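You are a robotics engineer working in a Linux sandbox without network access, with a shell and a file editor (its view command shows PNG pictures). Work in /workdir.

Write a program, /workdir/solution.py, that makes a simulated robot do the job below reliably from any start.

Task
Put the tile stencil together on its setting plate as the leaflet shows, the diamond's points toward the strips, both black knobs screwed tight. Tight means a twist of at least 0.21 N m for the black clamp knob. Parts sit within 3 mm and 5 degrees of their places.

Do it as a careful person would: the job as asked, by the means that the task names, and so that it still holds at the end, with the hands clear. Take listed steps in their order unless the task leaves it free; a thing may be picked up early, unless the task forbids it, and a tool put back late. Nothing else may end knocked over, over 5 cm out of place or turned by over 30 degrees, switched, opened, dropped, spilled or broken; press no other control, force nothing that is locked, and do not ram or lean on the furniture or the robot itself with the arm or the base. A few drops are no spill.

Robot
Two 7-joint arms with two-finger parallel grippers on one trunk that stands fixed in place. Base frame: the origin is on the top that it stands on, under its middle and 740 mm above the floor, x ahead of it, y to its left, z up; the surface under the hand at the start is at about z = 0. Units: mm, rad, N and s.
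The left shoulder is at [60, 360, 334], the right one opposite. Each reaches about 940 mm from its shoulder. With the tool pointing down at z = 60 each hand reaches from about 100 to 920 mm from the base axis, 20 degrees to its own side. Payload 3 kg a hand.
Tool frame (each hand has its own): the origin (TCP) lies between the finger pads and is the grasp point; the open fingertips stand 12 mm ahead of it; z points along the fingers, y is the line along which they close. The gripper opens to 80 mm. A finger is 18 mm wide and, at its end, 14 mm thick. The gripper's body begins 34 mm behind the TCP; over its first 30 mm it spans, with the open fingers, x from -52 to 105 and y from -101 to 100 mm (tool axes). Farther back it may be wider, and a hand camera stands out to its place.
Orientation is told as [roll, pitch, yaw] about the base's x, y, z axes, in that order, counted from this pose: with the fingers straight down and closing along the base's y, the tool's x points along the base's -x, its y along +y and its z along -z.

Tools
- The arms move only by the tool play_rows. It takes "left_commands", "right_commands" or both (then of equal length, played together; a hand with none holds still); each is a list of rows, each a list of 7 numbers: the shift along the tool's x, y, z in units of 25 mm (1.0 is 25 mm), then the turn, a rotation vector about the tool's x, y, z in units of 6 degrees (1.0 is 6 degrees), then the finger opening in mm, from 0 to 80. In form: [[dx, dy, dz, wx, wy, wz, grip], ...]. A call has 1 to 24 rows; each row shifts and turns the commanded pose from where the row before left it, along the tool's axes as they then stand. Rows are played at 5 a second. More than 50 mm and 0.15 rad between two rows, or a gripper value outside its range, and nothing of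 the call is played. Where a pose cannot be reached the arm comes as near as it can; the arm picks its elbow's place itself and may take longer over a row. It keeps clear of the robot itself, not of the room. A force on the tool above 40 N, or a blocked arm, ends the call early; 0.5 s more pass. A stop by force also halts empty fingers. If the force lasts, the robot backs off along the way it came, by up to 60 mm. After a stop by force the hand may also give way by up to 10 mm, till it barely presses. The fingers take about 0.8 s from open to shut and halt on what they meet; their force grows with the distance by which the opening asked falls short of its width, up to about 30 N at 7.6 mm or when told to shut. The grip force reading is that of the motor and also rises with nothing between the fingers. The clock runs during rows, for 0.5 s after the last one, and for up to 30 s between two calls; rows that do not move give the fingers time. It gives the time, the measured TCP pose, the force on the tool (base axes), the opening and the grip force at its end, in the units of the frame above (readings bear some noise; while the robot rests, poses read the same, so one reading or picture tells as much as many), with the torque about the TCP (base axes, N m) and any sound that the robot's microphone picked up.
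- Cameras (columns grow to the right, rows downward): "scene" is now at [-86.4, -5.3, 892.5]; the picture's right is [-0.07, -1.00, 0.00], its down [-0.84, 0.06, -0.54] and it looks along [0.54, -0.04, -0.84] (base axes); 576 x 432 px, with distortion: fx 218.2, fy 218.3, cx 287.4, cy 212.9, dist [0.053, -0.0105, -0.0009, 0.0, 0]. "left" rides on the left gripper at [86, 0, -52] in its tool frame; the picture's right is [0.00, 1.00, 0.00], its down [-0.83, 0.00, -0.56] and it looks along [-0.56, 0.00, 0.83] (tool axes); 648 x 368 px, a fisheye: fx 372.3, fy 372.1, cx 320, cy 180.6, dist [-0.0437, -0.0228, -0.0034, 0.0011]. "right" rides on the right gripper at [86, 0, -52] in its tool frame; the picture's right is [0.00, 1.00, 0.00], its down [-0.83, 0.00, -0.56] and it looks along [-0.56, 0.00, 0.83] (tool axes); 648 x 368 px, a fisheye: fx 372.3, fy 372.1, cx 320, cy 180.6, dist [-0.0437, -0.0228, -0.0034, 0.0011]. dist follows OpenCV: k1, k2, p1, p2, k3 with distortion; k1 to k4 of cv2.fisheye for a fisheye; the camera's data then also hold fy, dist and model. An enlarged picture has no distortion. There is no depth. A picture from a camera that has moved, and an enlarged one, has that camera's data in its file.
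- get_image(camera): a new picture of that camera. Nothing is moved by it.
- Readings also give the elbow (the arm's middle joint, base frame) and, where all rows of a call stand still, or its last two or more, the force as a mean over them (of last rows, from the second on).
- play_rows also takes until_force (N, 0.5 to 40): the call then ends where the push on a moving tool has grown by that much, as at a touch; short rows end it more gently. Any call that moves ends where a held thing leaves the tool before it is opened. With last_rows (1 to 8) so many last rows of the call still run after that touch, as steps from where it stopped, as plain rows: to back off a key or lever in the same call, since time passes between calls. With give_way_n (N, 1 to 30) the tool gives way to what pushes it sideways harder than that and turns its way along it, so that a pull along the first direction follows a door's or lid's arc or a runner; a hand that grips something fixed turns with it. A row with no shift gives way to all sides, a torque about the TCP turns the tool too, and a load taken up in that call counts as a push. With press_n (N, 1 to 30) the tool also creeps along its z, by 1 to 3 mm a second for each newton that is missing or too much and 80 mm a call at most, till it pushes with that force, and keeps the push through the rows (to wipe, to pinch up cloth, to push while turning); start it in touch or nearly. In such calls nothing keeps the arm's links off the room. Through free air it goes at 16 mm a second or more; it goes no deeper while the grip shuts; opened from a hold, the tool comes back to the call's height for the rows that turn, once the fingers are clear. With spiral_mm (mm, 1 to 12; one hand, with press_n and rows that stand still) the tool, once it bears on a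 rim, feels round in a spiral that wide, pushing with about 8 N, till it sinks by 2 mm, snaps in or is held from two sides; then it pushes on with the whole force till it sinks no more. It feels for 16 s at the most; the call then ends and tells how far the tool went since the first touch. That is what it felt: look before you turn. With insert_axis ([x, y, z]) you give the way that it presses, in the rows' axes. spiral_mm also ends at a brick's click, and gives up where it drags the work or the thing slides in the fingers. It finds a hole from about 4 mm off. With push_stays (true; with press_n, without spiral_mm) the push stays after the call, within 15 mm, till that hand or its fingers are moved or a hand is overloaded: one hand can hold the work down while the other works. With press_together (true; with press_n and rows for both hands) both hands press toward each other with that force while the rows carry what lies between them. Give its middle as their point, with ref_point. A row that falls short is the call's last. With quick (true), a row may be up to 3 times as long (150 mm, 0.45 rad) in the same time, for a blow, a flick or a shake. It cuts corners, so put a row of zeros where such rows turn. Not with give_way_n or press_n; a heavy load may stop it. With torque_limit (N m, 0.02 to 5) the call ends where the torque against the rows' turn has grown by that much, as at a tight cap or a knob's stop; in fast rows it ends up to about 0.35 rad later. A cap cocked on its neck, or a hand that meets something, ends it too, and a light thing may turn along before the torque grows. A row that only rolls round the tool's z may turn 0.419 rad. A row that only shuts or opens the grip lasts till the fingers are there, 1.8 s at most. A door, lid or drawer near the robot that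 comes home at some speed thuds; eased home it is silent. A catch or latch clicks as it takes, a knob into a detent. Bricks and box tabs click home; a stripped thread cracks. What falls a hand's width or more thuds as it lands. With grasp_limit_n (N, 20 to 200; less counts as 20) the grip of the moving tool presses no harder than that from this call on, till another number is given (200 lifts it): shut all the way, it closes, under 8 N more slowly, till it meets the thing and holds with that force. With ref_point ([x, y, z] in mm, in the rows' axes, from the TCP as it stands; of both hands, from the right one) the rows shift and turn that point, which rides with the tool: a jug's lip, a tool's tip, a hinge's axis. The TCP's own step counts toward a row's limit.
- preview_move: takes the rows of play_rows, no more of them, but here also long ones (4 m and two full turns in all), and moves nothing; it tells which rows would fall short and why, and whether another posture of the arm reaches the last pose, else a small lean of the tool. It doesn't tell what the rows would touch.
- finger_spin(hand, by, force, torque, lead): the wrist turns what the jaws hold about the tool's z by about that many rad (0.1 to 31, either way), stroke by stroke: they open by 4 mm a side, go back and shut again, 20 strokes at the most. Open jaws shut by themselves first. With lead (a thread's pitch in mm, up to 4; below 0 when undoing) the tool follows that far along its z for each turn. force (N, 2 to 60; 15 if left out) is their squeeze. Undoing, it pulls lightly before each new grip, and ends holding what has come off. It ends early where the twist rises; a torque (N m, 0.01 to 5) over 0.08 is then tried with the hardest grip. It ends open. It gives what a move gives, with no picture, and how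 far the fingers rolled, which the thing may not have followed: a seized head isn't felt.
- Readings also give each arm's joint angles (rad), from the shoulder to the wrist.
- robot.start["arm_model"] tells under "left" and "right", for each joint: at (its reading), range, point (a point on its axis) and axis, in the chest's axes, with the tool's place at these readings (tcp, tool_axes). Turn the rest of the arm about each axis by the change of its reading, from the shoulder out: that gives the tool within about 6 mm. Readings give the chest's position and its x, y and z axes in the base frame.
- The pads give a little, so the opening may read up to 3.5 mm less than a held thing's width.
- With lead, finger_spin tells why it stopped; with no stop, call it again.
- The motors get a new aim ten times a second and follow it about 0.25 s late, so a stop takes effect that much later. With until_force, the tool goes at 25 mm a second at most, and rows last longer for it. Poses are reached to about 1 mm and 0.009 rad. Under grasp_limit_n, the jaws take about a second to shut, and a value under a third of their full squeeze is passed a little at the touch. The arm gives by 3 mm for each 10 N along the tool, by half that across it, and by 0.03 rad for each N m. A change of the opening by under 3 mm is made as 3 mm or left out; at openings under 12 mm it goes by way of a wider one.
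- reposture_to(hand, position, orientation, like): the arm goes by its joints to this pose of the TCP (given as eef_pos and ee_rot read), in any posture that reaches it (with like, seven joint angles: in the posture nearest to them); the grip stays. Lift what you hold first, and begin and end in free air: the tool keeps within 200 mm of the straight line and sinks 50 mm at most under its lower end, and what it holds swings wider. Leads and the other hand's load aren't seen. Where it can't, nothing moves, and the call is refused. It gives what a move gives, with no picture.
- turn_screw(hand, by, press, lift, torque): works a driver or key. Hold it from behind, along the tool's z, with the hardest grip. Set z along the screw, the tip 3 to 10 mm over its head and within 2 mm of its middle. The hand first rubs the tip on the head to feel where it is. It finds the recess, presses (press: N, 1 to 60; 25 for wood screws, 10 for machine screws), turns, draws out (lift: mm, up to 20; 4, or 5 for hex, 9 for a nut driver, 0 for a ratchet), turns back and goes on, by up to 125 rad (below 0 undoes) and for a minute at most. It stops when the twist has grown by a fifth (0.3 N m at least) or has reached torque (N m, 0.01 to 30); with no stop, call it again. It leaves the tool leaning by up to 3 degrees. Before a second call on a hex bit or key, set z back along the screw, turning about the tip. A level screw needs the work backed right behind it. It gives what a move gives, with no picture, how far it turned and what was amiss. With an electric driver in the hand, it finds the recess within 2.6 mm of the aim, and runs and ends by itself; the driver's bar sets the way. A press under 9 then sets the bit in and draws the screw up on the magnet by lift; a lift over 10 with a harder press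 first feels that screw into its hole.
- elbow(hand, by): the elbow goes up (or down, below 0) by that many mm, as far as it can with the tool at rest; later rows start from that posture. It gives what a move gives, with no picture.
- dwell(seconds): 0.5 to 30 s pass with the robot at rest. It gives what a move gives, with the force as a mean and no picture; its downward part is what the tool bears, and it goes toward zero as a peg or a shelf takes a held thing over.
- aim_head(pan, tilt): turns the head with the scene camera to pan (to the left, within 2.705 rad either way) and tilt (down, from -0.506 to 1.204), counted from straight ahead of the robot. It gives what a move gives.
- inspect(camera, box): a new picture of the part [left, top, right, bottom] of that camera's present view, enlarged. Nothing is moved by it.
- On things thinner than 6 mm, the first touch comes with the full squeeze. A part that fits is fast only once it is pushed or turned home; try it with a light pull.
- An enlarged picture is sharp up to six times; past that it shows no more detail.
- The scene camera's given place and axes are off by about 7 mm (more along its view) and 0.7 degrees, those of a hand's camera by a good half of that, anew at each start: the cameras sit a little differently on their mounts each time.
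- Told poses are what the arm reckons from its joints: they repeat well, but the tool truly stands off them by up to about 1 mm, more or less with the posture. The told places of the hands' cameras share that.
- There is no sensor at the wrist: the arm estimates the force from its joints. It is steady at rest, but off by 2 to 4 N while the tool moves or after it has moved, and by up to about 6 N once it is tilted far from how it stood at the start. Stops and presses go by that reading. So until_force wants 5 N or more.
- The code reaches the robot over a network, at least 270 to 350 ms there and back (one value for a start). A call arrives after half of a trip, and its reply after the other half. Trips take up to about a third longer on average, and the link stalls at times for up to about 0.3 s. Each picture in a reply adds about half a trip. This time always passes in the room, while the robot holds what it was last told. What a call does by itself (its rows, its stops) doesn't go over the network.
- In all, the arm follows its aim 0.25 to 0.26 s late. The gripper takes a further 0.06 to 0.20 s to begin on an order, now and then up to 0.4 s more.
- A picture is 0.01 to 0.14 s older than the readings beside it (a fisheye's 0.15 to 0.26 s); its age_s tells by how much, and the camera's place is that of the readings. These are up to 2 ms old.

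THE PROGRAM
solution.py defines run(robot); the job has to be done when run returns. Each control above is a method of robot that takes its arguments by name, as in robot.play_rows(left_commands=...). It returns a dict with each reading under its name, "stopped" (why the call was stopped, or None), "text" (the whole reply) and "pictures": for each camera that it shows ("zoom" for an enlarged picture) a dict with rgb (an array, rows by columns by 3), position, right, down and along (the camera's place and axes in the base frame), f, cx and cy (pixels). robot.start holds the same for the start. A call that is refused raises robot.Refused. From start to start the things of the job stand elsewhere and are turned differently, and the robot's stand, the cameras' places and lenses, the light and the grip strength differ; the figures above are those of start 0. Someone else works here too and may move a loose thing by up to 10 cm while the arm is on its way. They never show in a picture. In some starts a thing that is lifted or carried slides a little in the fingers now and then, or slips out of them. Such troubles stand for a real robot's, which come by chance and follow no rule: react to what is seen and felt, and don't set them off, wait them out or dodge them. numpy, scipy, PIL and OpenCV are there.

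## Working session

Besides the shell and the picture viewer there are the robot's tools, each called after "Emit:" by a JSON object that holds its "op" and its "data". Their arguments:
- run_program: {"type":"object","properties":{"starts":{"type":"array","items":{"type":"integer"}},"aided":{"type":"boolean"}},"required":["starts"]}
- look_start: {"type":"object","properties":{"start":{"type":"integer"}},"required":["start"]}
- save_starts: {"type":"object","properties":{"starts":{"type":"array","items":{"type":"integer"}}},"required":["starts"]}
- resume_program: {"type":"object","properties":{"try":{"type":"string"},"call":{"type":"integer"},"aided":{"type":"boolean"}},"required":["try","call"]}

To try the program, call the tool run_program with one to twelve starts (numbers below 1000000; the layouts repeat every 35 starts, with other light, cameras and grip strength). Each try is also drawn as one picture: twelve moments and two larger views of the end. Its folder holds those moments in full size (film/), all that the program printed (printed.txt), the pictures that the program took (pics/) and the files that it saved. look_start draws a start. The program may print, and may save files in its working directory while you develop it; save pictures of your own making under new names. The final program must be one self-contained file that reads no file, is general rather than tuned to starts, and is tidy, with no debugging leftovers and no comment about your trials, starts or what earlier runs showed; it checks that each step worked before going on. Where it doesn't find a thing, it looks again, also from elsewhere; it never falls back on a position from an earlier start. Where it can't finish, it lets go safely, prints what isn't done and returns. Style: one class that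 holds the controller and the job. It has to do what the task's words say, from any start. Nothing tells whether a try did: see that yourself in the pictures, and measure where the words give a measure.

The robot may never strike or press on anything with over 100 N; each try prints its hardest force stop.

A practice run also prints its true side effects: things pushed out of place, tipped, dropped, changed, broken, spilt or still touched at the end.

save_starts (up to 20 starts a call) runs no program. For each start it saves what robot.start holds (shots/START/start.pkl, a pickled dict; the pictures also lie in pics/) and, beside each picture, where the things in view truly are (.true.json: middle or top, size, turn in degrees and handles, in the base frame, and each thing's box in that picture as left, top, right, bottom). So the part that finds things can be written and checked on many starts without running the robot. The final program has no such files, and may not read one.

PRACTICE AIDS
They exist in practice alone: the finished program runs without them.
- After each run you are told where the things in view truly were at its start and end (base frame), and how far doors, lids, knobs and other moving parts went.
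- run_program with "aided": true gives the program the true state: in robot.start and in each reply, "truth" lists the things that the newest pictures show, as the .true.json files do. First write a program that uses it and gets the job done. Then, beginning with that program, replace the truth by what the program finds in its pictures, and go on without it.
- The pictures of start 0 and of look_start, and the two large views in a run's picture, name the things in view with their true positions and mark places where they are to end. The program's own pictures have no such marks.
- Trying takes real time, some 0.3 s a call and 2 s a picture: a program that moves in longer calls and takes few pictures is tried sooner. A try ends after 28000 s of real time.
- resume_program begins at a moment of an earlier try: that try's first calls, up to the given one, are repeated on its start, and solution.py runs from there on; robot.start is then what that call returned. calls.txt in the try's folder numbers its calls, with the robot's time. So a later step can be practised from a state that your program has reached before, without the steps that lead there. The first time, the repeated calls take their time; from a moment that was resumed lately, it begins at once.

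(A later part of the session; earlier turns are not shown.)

```bash
cd /workdir; wc -l src/*.py; cat build.sh; cat provoke.py; cat hooks.py; cat lg.sh
```

```text
  178 src/10_geom.py
   74 src/20_models.py
  148 src/30_vision.py
  160 src/40_find.py
  235 src/50_hand.py
  364 src/60_ctrl.py
  121 src/70_plan.py
  377 src/80_job.py
 1657 total
#!/bin/bash
cd /workdir; cat src/[0-9]*.py > core.py
def install(robot): pass
# dev only: logs what the job does to log.txt and keeps its pictures with the world state
import core as K, numpy as np, pickle, time, functools, traceback, copy, os
from core import *
np.set_printoptions(suppress=True,linewidth=200,precision=2)
LOG=None;DEPTH=[0];JOB=[None];N=[0]
def log(*a):
    global LOG
    if LOG is None: LOG=open('log.txt','a')
    c=JOB[0].state['clock'] if JOB[0] is not None and hasattr(JOB[0],'state') else 0
    print(f'{c:6.1f}','  '*DEPTH[0]+' '.join(str(x) for x in a),file=LOG,flush=True)
def D(T): return f'({T[0,3]:.1f},{T[1,3]:.1f},{T[2,3]:.1f} y{np.degrees(yaw_of(T)):.1f} t{np.degrees(tilt_of(T)):.1f})'
def short(x):
    if isinstance(x,np.ndarray) and x.shape==(4,4): return D(x)
    if isinstance(x,Record):
        if hasattr(x,'model'): return x.kind+D(x.pose)
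        if hasattr(x,'grasp'): return f'plan[{x.hand} {short(x.thing)} tool{D(x.tool)} grasp{D(x.grasp)}]'
        if hasattr(x,'score'): return f'score {x.score:.2f} '+(D(x.pose) if x.pose is not None else '')
        if hasattr(x,'there'): return f'there {x.there} h{x.height:.1f} tw{np.degrees(x.twist):.1f}'
        if hasattr(x,'rgb'): return f'view{getattr(x,"n","")}'
        return 'R'
    if isinstance(x,(list,tuple)): return '['+(','.join(short(y) for y in x) if len(x)<3 else f'{len(x)}..'+short(x[-1]))+']'
    if isinstance(x,float): return f'{x:.2f}'
    return str(x)
def wrap(name,after=None,enter=False):
    f=getattr(K.StencilJob,name,None)
    if f is None: return
    @functools.wraps(f)
    def g(self,*a,**k):
        JOB[0]=self;ALL.clear();t=time.process_time();args=' '.join(short(x) for x in a)
        if enter: log(name,args);DEPTH[0]+=1
        try: r=f(self,*a,**k)
        except Exception as e:
            if enter: DEPTH[0]-=1
            log(name,'RAISED',repr(e));raise
        if enter: DEPTH[0]-=1
        t=time.process_time()-t
        x=after(self,r,*a) if after else ''
        if not enter or r is not None or x: log('=' if enter else '',name,'' if enter else args,'->',short(r),x or '',f'[{t:.1f}s]' if t>1 else '')
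        return r
    setattr(K.StencilJob,name,g)
class Spy:
    def __init__(s,r): s._r=r;s.start=r.start;s.Refused=r.Refused;s.calls=0;s.pic=None;s.truth=None
    def __getattr__(s,n):
        f=getattr(s._r,n)
        def g(**k):
            s.calls+=1
            try: r=f(**k)
            except s.Refused as e: log('#',s.calls,n,'REFUSED',e);raise
            if r.get('pictures'): s.pic=r['pictures'];s.truth=r.get('truth')
            if n=='preview_move' and 'every row' not in r['text']: log('#',s.calls,'preview',r['text'][:170])
            elif r.get('stopped') or n=='finger_spin': log('#',s.calls,n,str(r.get('stopped'))[:110],'|',r['text'].split('clock')[0][:500].replace('\n',' ') if n=='finger_spin' else '',[(k,v) for k,v in r.items() if not k.startswith(('left_','right_','chest','head')) and k not in('text','pictures','clock','stopped','truth')] if n=='finger_spin' else '')
            elif r.get('sound') or 'sound' in r['text']: log('#',s.calls,n,[l for l in r['text'].split('\n') if 'sound' in l])
            return r
        return g
def snapshot(j): return dict(things=[(t.kind,t.pose.copy(),t.seat is not None) for t in j.things],arms={h:dict(mount=a.mount,hold=a.hold,first_hold=a.first_hold,load=next((i for i,t in enumerate(j.things) if t is a.load),None),grip=a.grip,parked=a.parked,at=a.at) for h,a in j.arms.items()},scene_fix=j.scene_fix)
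def after_look(j,v,hand):
    N[0]+=1;v.n=N[0]
    pickle.dump(dict(snapshot(j),hand=hand,pic=j.robot.pic[hand],opening=j.state[hand+'_opening'],truth=j.robot.truth,call=j.robot.calls),open(f'look{N[0]:03d}.pkl','wb'))
    return f'call {j.robot.calls} tool{D(v.tool)} q{j.joints(hand)} F{j.state[hand+"_ft_force"]}'
def install():
    for n in ('find_bench','examine','approach','take','put_down','insert','screw','install','hand_over','press_home','search','survey','tighten','confirm','review','line_up'): wrap(n,enter=True)
    wrap('calibrate',lambda j,r,h:f'mount {j.arms[h].mount[:3,3]} {turn_of(j.arms[h].mount)*1000} plate {D(j.thing("plate").pose)}',True)
    wrap('take_stock',lambda j,r,v:'; '.join(short(t) for t in j.things))
    wrap('look',after_look)
    wrap('travel');wrap('observe',lambda j,r,t,*a:short(t)+' '+LAST[0]);wrap('feel',lambda j,r,h,*a:f'at{D(j.arms[h].at)} F{j.state[h+"_ft_force"]}');wrap('set_grip');wrap('reposture');wrap('feel_round',lambda j,r,h,*a:j.state['text'].split('clock')[0][:300]);wrap('gauge_strip',lambda j,r,h:f'hold{D(j.arms[h].hold)} {LAST[0]}');wrap('measure_in_seat',lambda j,r,*a:'scores '+' '.join(f'{x.score:.2f}' for x in ALL)+f' sh{r.share:.2f}')
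    wrap('measure_hold',lambda j,r,h,v:f'hold{D(j.arms[h].hold)} world{D(j.arms[h].load.pose)} {LAST[0]}')
    wrap('measure_base',lambda j,r,b,*a:short(b)+' '+LAST[0])
    m=K.measure
    def measure(*a,**k):
        r=m(*a,**k);ALL.append(r);b=max(ALL,key=lambda r:r.score);LAST[0]=f'n{len(ALL)} met {b.met:.2f} col {b.colour:.2f} sh {b.share:.2f}';return r
    K.measure=measure
LAST=[''];ALL=[]
def run(robot):
    install();t=time.process_time()
    try:
        import provoke;provoke.install(robot);K.run(Spy(robot))
    except Exception: log(traceback.format_exc());print(traceback.format_exc()[-400:])
    log('cpu',time.process_time()-t)
#!/bin/bash
# lg.sh run:start t0 t1 [exclude-regex]
r=$(printf "%03d_start%s" ${1%:*} ${1#*:})
awk -v a=$2 -v b=$3 '$1+0>=a && $1+0<=b' /workdir/runs/$r/log.txt | grep -Ev "${4:-zzzz}" | sed -E 's/ +/ /g; s/ -> None//; s/\[[0-9]+\.\.[^]]*\]//; s/\[\([^]]*\)\]//; s/brass strip/B/g; s/copper strip/C/g; s/measure_hold (left|right)/mh/; s/measure_base [a-z]*\([^)]*\)/mb/; s/(look (left|right) -> view[0-9]+ call [0-9]+).*q/\1 q/' | cut -c1-${W:-170}
```

```bash
cd /workdir; cat src/00*.py src/10_geom.py src/20_models.py
```

```text
"""Assembles the tile stencil on its setting plate.

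Parts are found by colour and shape, and measured by fitting the edges of their
models to the pictures. Lengths are in mm, angles in rad, poses are 4 x 4 matrices.
"""
import heapq
import itertools
from types import SimpleNamespace as Record

import cv2
import numpy as np
from scipy.optimize import least_squares
from scipy.spatial import cKDTree
from scipy.spatial.transform import Rotation

# ---------------------------------------------------------------- poses

X, Y, Z = np.eye(3)
TOOL_DOWN = np.diag([-1.0, 1.0, -1.0])
inv = np.linalg.inv
norm = np.linalg.norm


def turn(vector):
    return cv2.Rodrigues(np.asarray(vector, float))[0]


def turn_of(rotation):
    return Rotation.from_matrix(rotation[:3, :3]).as_rotvec()


def pose(place=(0, 0, 0), rotation=None):
    result = np.eye(4)
    result[:3, 3] = place
    if rotation is not None:
        result[:3, :3] = rotation
    return result


def flat(x, y, z, yaw=0.0):
    return pose((x, y, z), turn(Z * yaw))


def apply(transform, points):
    return np.asarray(points) @ transform[:3, :3].T + transform[:3, 3]


def unit(vectors):
    return vectors / np.maximum(norm(vectors, axis=-1, keepdims=True), 1e-9)


def yaw_of(transform):
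    return np.arctan2(transform[1, 0], transform[0, 0])


def tilt_of(transform):
    return np.arccos(np.clip(transform[2, 2], -1, 1))


def nudged(transform, step, centre):
    """Shifts a pose by step[:3] and turns it by step[3:] about a centre, in base axes."""
    rotation = turn(step[3:])
    return pose(centre + step[:3] - rotation @ centre, rotation) @ transform


def offset(a, b, point):
    """The shift of a point of the body, and the body's turn, from pose a to pose b."""
    return np.r_[apply(b, point) - apply(a, point), turn_of(b @ inv(a))]


def apart(a, b):
    """The distance and the angle between two poses."""
    change = inv(a) @ b
    return norm(change[:3, 3]), norm(turn_of(change))


def alike(a, b, distance, angle):
    return max(np.divide(apart(a, b), (distance, angle))) < 1


def raised(transform, height):
    return pose(Z * height) @ transform


def covariance(axes, spreads):
    """Three spreads of place and three of turn along the axes of a pose, as a covariance in base axes."""
    both = np.kron(np.eye(2), axes[:3, :3])
    return both @ np.diag(np.square(spreads)) @ both.T


def blend(a, b, share):
    rotation = a[:3, :3] @ turn(turn_of(inv(a) @ b) * share)
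    return pose(a[:3, 3] + share * (b[:3, 3] - a[:3, 3]), rotation)


# ---------------------------------------------------------------- shapes

def prism(outline, low, high, place=np.eye(4)):
    """The faces of an outline drawn out along z."""
    outline = np.array(outline, float)
    if cv2.contourArea(outline.astype(np.float32), True) < 0:
        outline = outline[::-1]
    bottom, top = (np.c_[outline, np.full(len(outline), z)] for z in (low, high))
    sides = [np.array([bottom[i - 1], bottom[i], top[i], top[i - 1]]) for i in range(len(outline))]
    return [apply(place, face) for face in [bottom[::-1], top] + sides]


def block(xs, ys, zs):
    return prism([(xs[0], ys[0]), (xs[1], ys[0]), (xs[1], ys[1]), (xs[0], ys[1])], *zs)


def wall(outline, near, far, yaw=0.0):
    """An upright outline in x and z that fills y from near to far, then turned about z."""
    return prism(outline, -far, -near, flat(0, 0, 0, yaw) @ pose(rotation=turn(X * np.pi / 2)))


def lathe(profile, sides, x=0.0, phase=0.0):
    """The faces of an anticlockwise outline in radius and height, swept round z."""
    angles = phase + np.arange(sides) * 2 * np.pi / sides
    rims = [np.c_[x + r * np.cos(angles), r * np.sin(angles), np.full(sides, z)] for r, z in profile]
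    faces = []
    for k, i in itertools.product(range(len(rims)), range(sides)):
        faces.append(np.array([rims[k - 1][i - 1], rims[k - 1][i], rims[k][i], rims[k][i - 1]]))
    return faces


def triangles_of(face, normal):
    """Cuts a flat polygon into triangles by clipping its ears."""
    corners, result = list(face), []
    while len(corners) > 3:
        for i in range(len(corners)):
            ear = np.array([corners[i - 2], corners[i - 1], corners[i]])
            inward = np.cross(normal, np.roll(ear, -1, 0) - ear)
            depth = np.array(corners) @ inward.T - (inward * ear).sum(1)
            covered = (depth > -1e-6).all(1) & ((np.abs(depth) < 1e-6).sum(1) < 2)
            if inward[0] @ (ear[2] - ear[0]) > 1e-6 and not covered.any():
                break
        result.append(ear)
        del corners[i - 1]
    return result + [np.array(corners)]


def mesh(*pieces, spacing=2.0, least=1):
    """Triangles, edge samples and surface samples of (colour, faces) pieces."""
    triangles, colours, edges = [], [], []
    for colour, faces in pieces:
        sides = {}
        for face in faces:
            face = face[norm(face - np.roll(face, 1, 0), axis=1) > 1e-6]
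            if len(face) < 3:
                continue
            normal = unit(np.cross(face, np.roll(face, -1, 0)).sum(0))
            cut = triangles_of(face, normal)
            triangles += cut
            colours += [colour] * len(cut)
            for a, b in zip(face, np.roll(face, -1, 0)):
                sides.setdefault(tuple(sorted((tuple(a.round(3)), tuple(b.round(3))))), []).append(normal)
        for ends, normals in sides.items():
            a, b = np.array(ends)
            bend = normals[0] @ normals[-1]
            if bend < 0.9999:
                count = max(least, round(norm(b - a) / spacing))
                edges += [np.r_[a + (b - a) * (i + 0.5) / count, unit(b - a), normals[0], normals[-1], bend < 0.8]
                          for i in range(count)]
    triangles, edges = np.array(triangles), np.array(edges)
    across = np.cross(triangles[:, 1] - triangles[:, 0], triangles[:, 2] - triangles[:, 0])
    area = np.cumsum(norm(across, axis=1)) / 2
    count = int(area[-1] / (1.5 * spacing) ** 2)
    owner = np.searchsorted(area, (np.arange(count) + 0.5) * area[-1] / count)
    u, v = np.sqrt(np.arange(count) * 0.7548777 % 1), np.arange(count) * 0.5698403 % 1
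    skin = np.einsum('nk,nkd->nd', np.c_[1 - u, u * (1 - v), u * v], triangles[owner])
    corners = np.unique(triangles.reshape(-1, 3).round(3), axis=0)
    centre = (corners.min(0) + corners.max(0)) / 2
    return Record(triangles=triangles, colours=np.array(colours), edge=edges[:, :3], tangent=edges[:, 3:6],
                  flanks=edges[:, 6:12].reshape(-1, 2, 3), sharp=edges[:, 12] > 0, skin=skin,
                  skin_normal=unit(across)[owner], skin_colour=np.array(colours)[owner],
                  cloud=np.r_[skin, edges[:, :3]], corners=corners, centre=centre,
                  radius=norm(corners - centre, axis=1).max())


# ---------------------------------------------------------------- the kit

HEIGHT = 22.0        # of the frame, the strips, the rings and the diamond
PLATE_TOP = 6.0
STRIP_AT = 24.0      # from the stencil's middle to a strip
CELL_AT = 48.25      # from the stencil's middle to a corner cell
STUD_AT = 88.0
STUD_TOP = 38.0
BAR = 4.0            # thickness of the handle's bar
KNOB_TOP = 19.0
BOARD_TOP = 12.0


def notches(level, floor):
    """The outline of two chamfered notches in an edge at z = level, from -x to +x."""
    lead = level + 1.25 * np.sign(floor - level)
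    shape = [(-3.1, level), (-1.9, lead), (-1.9, floor), (1.9, floor), (1.9, lead), (3.1, level)]
    return [(x + side * STRIP_AT, z) for side in (-1, 1) for x, z in shape]


def strip_faces(tab, lower, upper):
    end = [(69.3, 0), (70.5, 1.2), (70.5, tab), (75, tab), (75, HEIGHT)]
    return wall(lower + end + upper[::-1] + [(-x, z) for x, z in end[::-1]], -1.5, 1.5)


def frame_pieces():
    pieces = []
    for side in (0, np.pi):
        for yaw, half, floor in ((side, 75, 14.7), (side + np.pi / 2, 71, 6.7)):
            outline = [(half, HEIGHT), (half, 0), (-half, 0), (-half, HEIGHT)] + notches(HEIGHT, floor)
            pieces.append(('brass', wall(outline, 71, 75, yaw)))
        sign = np.cos(side)
        pieces.append(('brass', block((75 * sign, 98 * sign), (-9.9, 9.9), (15.5, HEIGHT))))
        stud = [(0, HEIGHT), (3, HEIGHT), (3, STUD_TOP - 1.5), (2, STUD_TOP), (0, STUD_TOP)]
        pieces.append(('white', lathe(stud, 16, STUD_AT * sign)))
    return pieces


def plate_pieces():
    pieces = [('white', block((-105, 105), (-105, 105), (0, PLATE_TOP)))]
    lug = [(76, PLATE_TOP), (87, PLATE_TOP), (87, 14), (78.2, 14), (76, 11.5)]
    for quarter, at in itertools.product(range(4), (-56.1, 56.1)):
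        pieces.append(('white', wall(lug, at - 9, at + 9, quarter * np.pi / 2)))
    return pieces


def handle_pieces():
    pieces = [('brass', block((-98, 98), (-9.85, 9.85), (0.2, BAR)))]
    grip = [(0, BAR), (9, BAR), (9, 16), (14, 24.5), (14, 45), (10, 50), (0, 50)]
    pieces.append(('brass', lathe(grip, 20)))
    for side in (-1, 1):
        pieces.append(('black', lathe([(0, BAR - 0.1), (3.6, BAR - 0.1), (3.6, BAR + 0.01), (0, BAR + 0.01)], 16, side * STUD_AT)))
    return pieces


def tube(outer, inner, low, high, sides, phase=0.0):
    return lathe([(inner, low), (outer, low), (outer, high), (inner, high)], sides, phase=phase)


MODELS = {
    'board': mesh(('board', block((-165, 165), (-420, 420), (0, BOARD_TOP))), spacing=5.0),
    'leaflet': mesh(('white', wall([(0, 0), (1, 0), (154, 265), (153, 265)], -210, 210)), spacing=5.0),
    'holder': mesh(*[('brass', block((x - 8, x + 8), (y - 3, y + 3), (0, 7))) for x in (-50, 50) for y in (-5, 5)]),
    'plate': mesh(*plate_pieces()),
    'frame': mesh(*frame_pieces()),
    'brass strip': mesh(('brass', strip_faces(7.0, [], notches(HEIGHT, 10.7))), spacing=2.0, least=4),
    'copper strip': mesh(('copper', strip_faces(15.0, notches(0, 11.3), [])), spacing=2.0, least=4),
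    'ring': mesh(('brass', tube(22, 19.35, 0, HEIGHT, 32)), spacing=1.5),
    'diamond': mesh(('copper', tube(15.5 * 2 ** 0.5, 12.55 * 2 ** 0.5, 0, HEIGHT, 4, np.pi / 4)), spacing=1.5),
    'handle': mesh(*handle_pieces(), spacing=1.5),
    'knob': mesh(('black', tube(14, 3.4, 8, KNOB_TOP, 12)), ('brass', tube(8, 3.4, 0, 8, 16)), spacing=1.0),
}cat: 'src/00*.py': No such file or directory
```

```bash
cd /workdir; cat src/50_hand.py
```

```text
# ---------------------------------------------------------------- the robot

HANDS = ('left', 'right')
CAMERA = pose((86.4, 0, -52), Rotation.from_matrix([[0, -0.827, -0.562], [1, 0, 0], [0, -0.562, 0.827]]).as_matrix())
PARKED = np.array([-2.3, -0.2, 0, 1.0, 0, 1.8, 0])
READY = np.array([0.2, -0.45, 0, 2.4, 0, 1.19, 0.2])
HAND_BODY = [((-21, 21), (-101, 101), (-110, -34)), ((-52, -21), (-17, 17), (-82, -44)),
             ((70, 92), (-15, 15), (-82, -47)), ((30, 106), (-15, 15), (-95, -60)),
             ((-46, 46), (-46, 46), (-230, -100))]
CUBE = np.array(list(itertools.product((0, 1), repeat=3)))


def finger_boxes(opening):
    boxes = []
    for side in (-1, 1):
        for half, inner, outer, zs in ((9, 0, 14, (-6, 12)), (10, 4, 21, (-15, -6)), (10.5, 10, 26, (-34, -15))):
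            boxes.append(((-half, half), sorted(side * (opening / 2 + np.array([inner, outer]))), zs))
    return boxes


def hand_boxes(opening):
    return np.array(HAND_BODY + finger_boxes(opening), float)


def box_corners(boxes):
    return (boxes[:, None, :, 0] + CUBE * (boxes[:, None, :, 1] - boxes[:, None, :, 0])).reshape(-1, 3)


def finger_triangles(tool, opening):
    faces = np.array([face for box in finger_boxes(opening) for face in block(*box)])
    return apply(tool, np.r_[faces[:, :3], faces[:, [0, 2, 3]]])


def box_distance(points, boxes):
    """From the nearest of the points to the nearest of the boxes; below zero inside."""
    middle, half = (np.float32(side).T[..., None] for side in (boxes.mean(2), np.ptp(boxes, axis=2) / 2))
    beyond = np.abs(np.ascontiguousarray(points.T, np.float32)[:, None] - middle) - half
    deepest = beyond.max(0).min()
    return deepest if deepest < 0 else np.sqrt((np.maximum(beyond, 0) ** 2).sum(0).min())


def tool_at(place, yaw=0.0, lean=0.0):
    """A tool pose that points down; a lean above zero lifts the camera's side."""
    return pose(place, turn(Z * yaw) @ turn(Y * lean) @ TOOL_DOWN)


def aimed(arm, spot, yaw, lean, distance):
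    """The tool pose whose camera looks at a spot. Its yaw counts from the arm's heading."""
    heading = np.angle(complex(*(spot[:2] - arm.points[0, :2])))
    tool = tool_at((0, 0, 0), heading + yaw * arm.axes[0, 2], lean)
    tool[:3, 3] = spot - apply(tool @ CAMERA, Z * distance)
    return tool


def backed(tool, distance):
    return tool @ pose(-Z * distance)


def stops_along(start, path, stride, swing=0.14):
    """The poses of a path from its start on, with more of them put in to keep the steps short."""
    stops = [start]
    for goal in path:
        distance, angle = apart(start, goal)
        count = int(max(1, np.ceil(distance / stride), np.ceil(angle / swing)))
        stops += [blend(start, goal, (i + 1) / count) for i in range(count)]
        start = goal
    return stops


def rows_through(stops, grip):
    steps = [inv(a) @ b for a, b in zip(stops, stops[1:])]
    return [[*(step[:3, 3] / 25).tolist(), *(turn_of(step) / np.radians(6)).tolist(), float(grip)] for step in steps]


def forward(arm, joints):
    """The tool's pose, the joints' axes and a point on each axis."""
    chain, axes, points = np.eye(4), [], []
    for axis, point, angle in zip(arm.axes, arm.points, joints - arm.zero):
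        axes.append(chain[:3, :3] @ axis)
        points.append(chain[:3, :3] @ point + chain[:3, 3])
        rotation = turn(axis * angle)
        chain = chain @ pose(point - rotation @ point, rotation)
    return chain @ arm.tool, np.array(axes), np.array(points)


def solve(arm, goal, joints):
    """Joint angles near the given ones that reach a pose with the elbow up, or None."""
    low, high = arm.limits.T + np.array([[1], [-1]]) * (0.1, 0.1, 0.1, 0.025, 0.1, 0.06, 0.12)
    for attempt in range(25):
        tool, axes, points = forward(arm, joints)
        miss = np.r_[(goal[:3, 3] - tool[:3, 3]) / 300, cv2.Rodrigues(goal[:3, :3] @ tool[:3, :3].T)[0].ravel()]
        if attempt > 1 and np.abs(miss).max() < 2e-3:
            return joints
        jacobian = np.r_[np.cross(axes, tool[:3, 3] - points).T / 300, axes.T]
        drift = -joints * (0, 0, 0.4, 0, 0, 0, 0) * (attempt < 5)
        step = drift + jacobian.T @ np.linalg.solve(jacobian @ jacobian.T + 5e-4 * np.eye(6), miss - jacobian @ drift)
        joints = np.clip(joints + step * min(1, 0.5 / (np.abs(step).max() + 1e-9)), low, high)
    return None


def posture(arm, goal):
    """Joint angles that reach a pose, found without regard to where the arm is now, or None."""
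    heading = np.angle(complex(*(goal[:2, 3] - 200 * goal[:2, 2] - arm.points[0, :2])))
    seed = np.array([heading * arm.axes[0, 2], 0.2, 0, 2.1, 0, 0.85, 0])
    tool, axes, _ = forward(arm, seed)
    change = tool[:3, :3].T @ goal[:3, :3]
    roll = np.arctan2(change[1, 0] - change[0, 1], change[0, 0] + change[1, 1]) * np.sign(axes[6] @ tool[:3, 2])
    middle = arm.limits[6].mean()
    seed[6] = (roll - middle + np.pi) % (2 * np.pi) - np.pi + middle
    return solve(arm, goal, np.clip(seed, *arm.limits.T))


# ---------------------------------------------------------------- how the parts are held and where they go

def seats(xy, z, yaws):
    return [[flat(x, y, z, yaw) for yaw in np.radians(yaws)] for x, y in xy]


TABLE = (380, 50, 0), (310, 570)   # the middle and the half-size of the part of the table that is searched
STRADDLE = 18.0                    # the fingers open this much wider than a part
RUN_UP = 45.0                      # the hand comes this far along its own axis to a grasp
FINGERTIP = 12.0
EMPTY = 1.2                        # shut fingers that read less than this hold nothing
STEEP = 2.2                        # the least angle between the tool's z and the vertical at a grasp
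TWIST = 0.35                       # N m on a knob, well over the 0.21 that counts as tight
ROUND = range(0, 360, 15)
FRAME_HOLDS = [((0, y, 16), (0, 0, 0), 0) for y in (-73, 73)]
STRIP_HOLDS = [((0, 0, 14), (-4, 0, 7.5), 0), ((50, 0, 18.5), (0, 0, 7.5), 1.5), ((-50, 0, 18.5), (0, 0, 7.5), 1.5)]
RING_HOLDS = [((0, 0, 17.5), (0, 0, 7.5), 0), ((0, 0, 11), (0, 0, 3), 2)]
DIAMOND_HOLDS = RING_HOLDS + [((0, 0, 13), (0, 0, 16), 3), ((0, 0, 16), (-12, 0, 12), 4), ((0, 0, 16), (12, 0, 12), 4)]
KNOB_HOLDS = [((0, 0, 13.5), (0, 0, 6), 0), ((0, 0, 15), (0, 0, 8.5), 1), ((0, 0, 10.5), (0, 0, 7), 1.5),
              ((0, 0, 12), (5, 0, 8), 2), ((0, 0, 12), (-5, 0, 8), 2)]
CELL_RESTS = {0: 0, 15: 1, 30: 2.5, 90: 8}

# The leaflet's steps, in order.
# width: across the pads. yaws: the turns of the hand, in degrees, in which the part can be held.
# holds: a point of the part, the point between the pads that goes there, and a cost.
# rests: the tilts, in degrees, at which it may be put down, and their costs.
# seats: for each part of the kind, its equivalent poses on the plate or in the frame.
# entry: its height over the seat at the first touch. release: the greatest height at which it may be let go.
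# slack: how far short of the height of release it may stop when it has found its seat.
PARTS = {
    'frame': Record(width=4, yaws=(0, 180), holds=FRAME_HOLDS, rests={0: 0},
                    seats=seats([(0, 0)], PLATE_TOP, range(0, 360, 90)), entry=8, release=0, slack=4.5),
    'brass strip': Record(width=3, yaws=(0, 180), holds=STRIP_HOLDS, rests={0: 0},
                          seats=seats([(0, STRIP_AT), (0, -STRIP_AT)], 0, (0, 180)), entry=HEIGHT, release=7, slack=5),
    'copper strip': Record(width=3, yaws=(0, 180), holds=STRIP_HOLDS, rests={0: 0},
                           seats=seats([(STRIP_AT, 0), (-STRIP_AT, 0)], 0, (90, 270)), entry=HEIGHT, release=4, slack=4),
    'ring': Record(width=44, yaws=ROUND, holds=RING_HOLDS, rests=CELL_RESTS,
                   seats=seats(itertools.product((CELL_AT, -CELL_AT), repeat=2), 0, ROUND),
                   entry=HEIGHT, release=17, slack=3),
    'diamond': Record(width=31, yaws=range(0, 360, 90), holds=DIAMOND_HOLDS, rests=CELL_RESTS,
                      seats=seats([(0, 0)], 0, range(45, 360, 90)), entry=HEIGHT, release=17, slack=3),
    'handle': Record(width=28, yaws=range(0, 360, 30), holds=[((0, 0, 35), (0, 0, 3), 0)], rests={0: 0, 15: 1, 90: 8},
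                     seats=seats([(0, 0)], HEIGHT, (0, 180)), entry=STUD_TOP - HEIGHT, release=0, slack=6),
    'knob': Record(width=27.5, yaws=ROUND, holds=KNOB_HOLDS, rests={0: 0, 15: 1, 90: 8, 105: 9, 180: 16},
                   seats=seats([(STUD_AT, 0), (-STUD_AT, 0)], HEIGHT + BAR, ROUND),
                   entry=STUD_TOP - HEIGHT - BAR, release=0, slack=10)}


def proper_grasps(thing):
    """The ways to hold a part by the faces meant for it: the tool's pose in the part's axes, and a cost."""
    part = PARTS[thing.kind]
    leans = np.arange(-172.5, 181, 7.5) if len(part.rests) > 1 else np.arange(-45, 46, 7.5)
    for (spot, pad, cost), yaw, lean in itertools.product(part.holds, np.radians(part.yaws), leans):
        cost += min(abs(lean), 45) / 30 + 2 * (lean % 15 > 0) + (abs(np.cos(yaw)) if thing.kind == 'handle' else 0)
        yield tool_at(spot, yaw, np.radians(lean)) @ pose(-np.array(pad)), cost


def makeshift_grasps(thing):
    """Other ways to pick a part up: a strip that lies flat by its edges, a small part however it lies."""
    if 'strip' in thing.kind:
        for x, face, lean in itertools.product((58, -58, 42, -42), (1, -1), (0, 0.2, -0.2)):
            flat_side = pose((x, 0, HEIGHT / 2), turn(X * face * np.pi / 2))
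            tool = tool_at((0, 0, 0), np.pi * (x > 0), lean) @ pose(-Z * (FINGERTIP - 0.3 + 9 * abs(lean)))
            yield flat_side @ tool, 20 * abs(lean) - abs(x) / 20
    elif thing.model.radius < 30:
        leans = np.radians((0, 15, 25, 32, 38, 45, 51))
        for rise, aside, yaw, lean in itertools.product((2, 5, 8), (0, -6, 6), np.radians(ROUND), {*leans, *-leans}):
            tool = tool_at(centre_of(thing) + Z * rise, yaw, lean) @ pose((aside, 0, -8))
            yield inv(thing.pose) @ tool, rise / 3 + abs(aside) / 2


def width_in(kind, grasp):
    """The width of a part between the pads."""
    if kind in ('frame', 'handle'):
        return PARTS[kind].width
    return np.ptp(MODELS[kind].corners @ grasp[:3, 1])


def by_edges(kind, grasp):
    return 'strip' in kind and abs(grasp[2, 1]) > 0.7


def can_seat(kind, grasp):
    """A knob has to lie on the tool's axis to be turned. The end of a strip has to be in the camera's sight."""
    if kind == 'knob':
        return grasp[2, 2] < -0.998 and norm(grasp[:2, 3]) < 1.8
    if 'strip' in kind:
        return abs(grasp[0, 3]) < 18
    return abs(grasp[2, 1]) < 0.15 and width_in(kind, grasp) < PARTS[kind].width + 4


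def lookouts(arm, thing, tool=None):
    """Poses from which a hand sees a part, first those near the tool's pose. A strip has to be seen from its side."""
    centre, upright_strip = centre_of(thing), 'strip' in thing.kind and tilt_of(thing.pose) < 0.5
    poses = []
    if tool is not None and upright_strip:
        poses = [tool @ pose(apply(inv(tool), centre) - (-35, side, 125)) for side in (70, -70)]
    elif tool is not None:
        poses = [backed(tool, 75)]
    for lean, yaw in itertools.product((0, -0.3, 0.5), (0, 0.8, -0.8, 1.6, -1.6, -2.4, 3.1)):
        poses.append(aimed(arm, centre, yaw, lean, 170 + thing.model.radius / 2))
    for lookout in poses:
        sight = unit(apply(inv(thing.pose) @ lookout, CAMERA[:3, 3]) - thing.model.centre)
        if not upright_strip or abs(sight[1]) > 0.3:
            yield lookout


def canonical(kind, place):
    """Of the poses that look alike, the one that is nearest to upright and has a level y axis."""
    if kind in ('ring', 'diamond') and place[2, 2] < 0:
        place = place @ pose(Z * HEIGHT, turn(X * np.pi))
    if kind in ('ring', 'knob'):
        place = place @ flat(0, 0, 0, np.arctan2(place[2, 1], place[2, 0]))
    if 'strip' in kind and tilt_of(place) < 0.3:
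        place = place @ pose(rotation=turn(-X * np.arcsin(place[2, 1])))
    return place


def corner_misses(model, place, home):
    """How far the corners of a part stand from where they are at home, in the axes of home."""
    return apply(inv(home) @ place, model.corners) - model.corners
```

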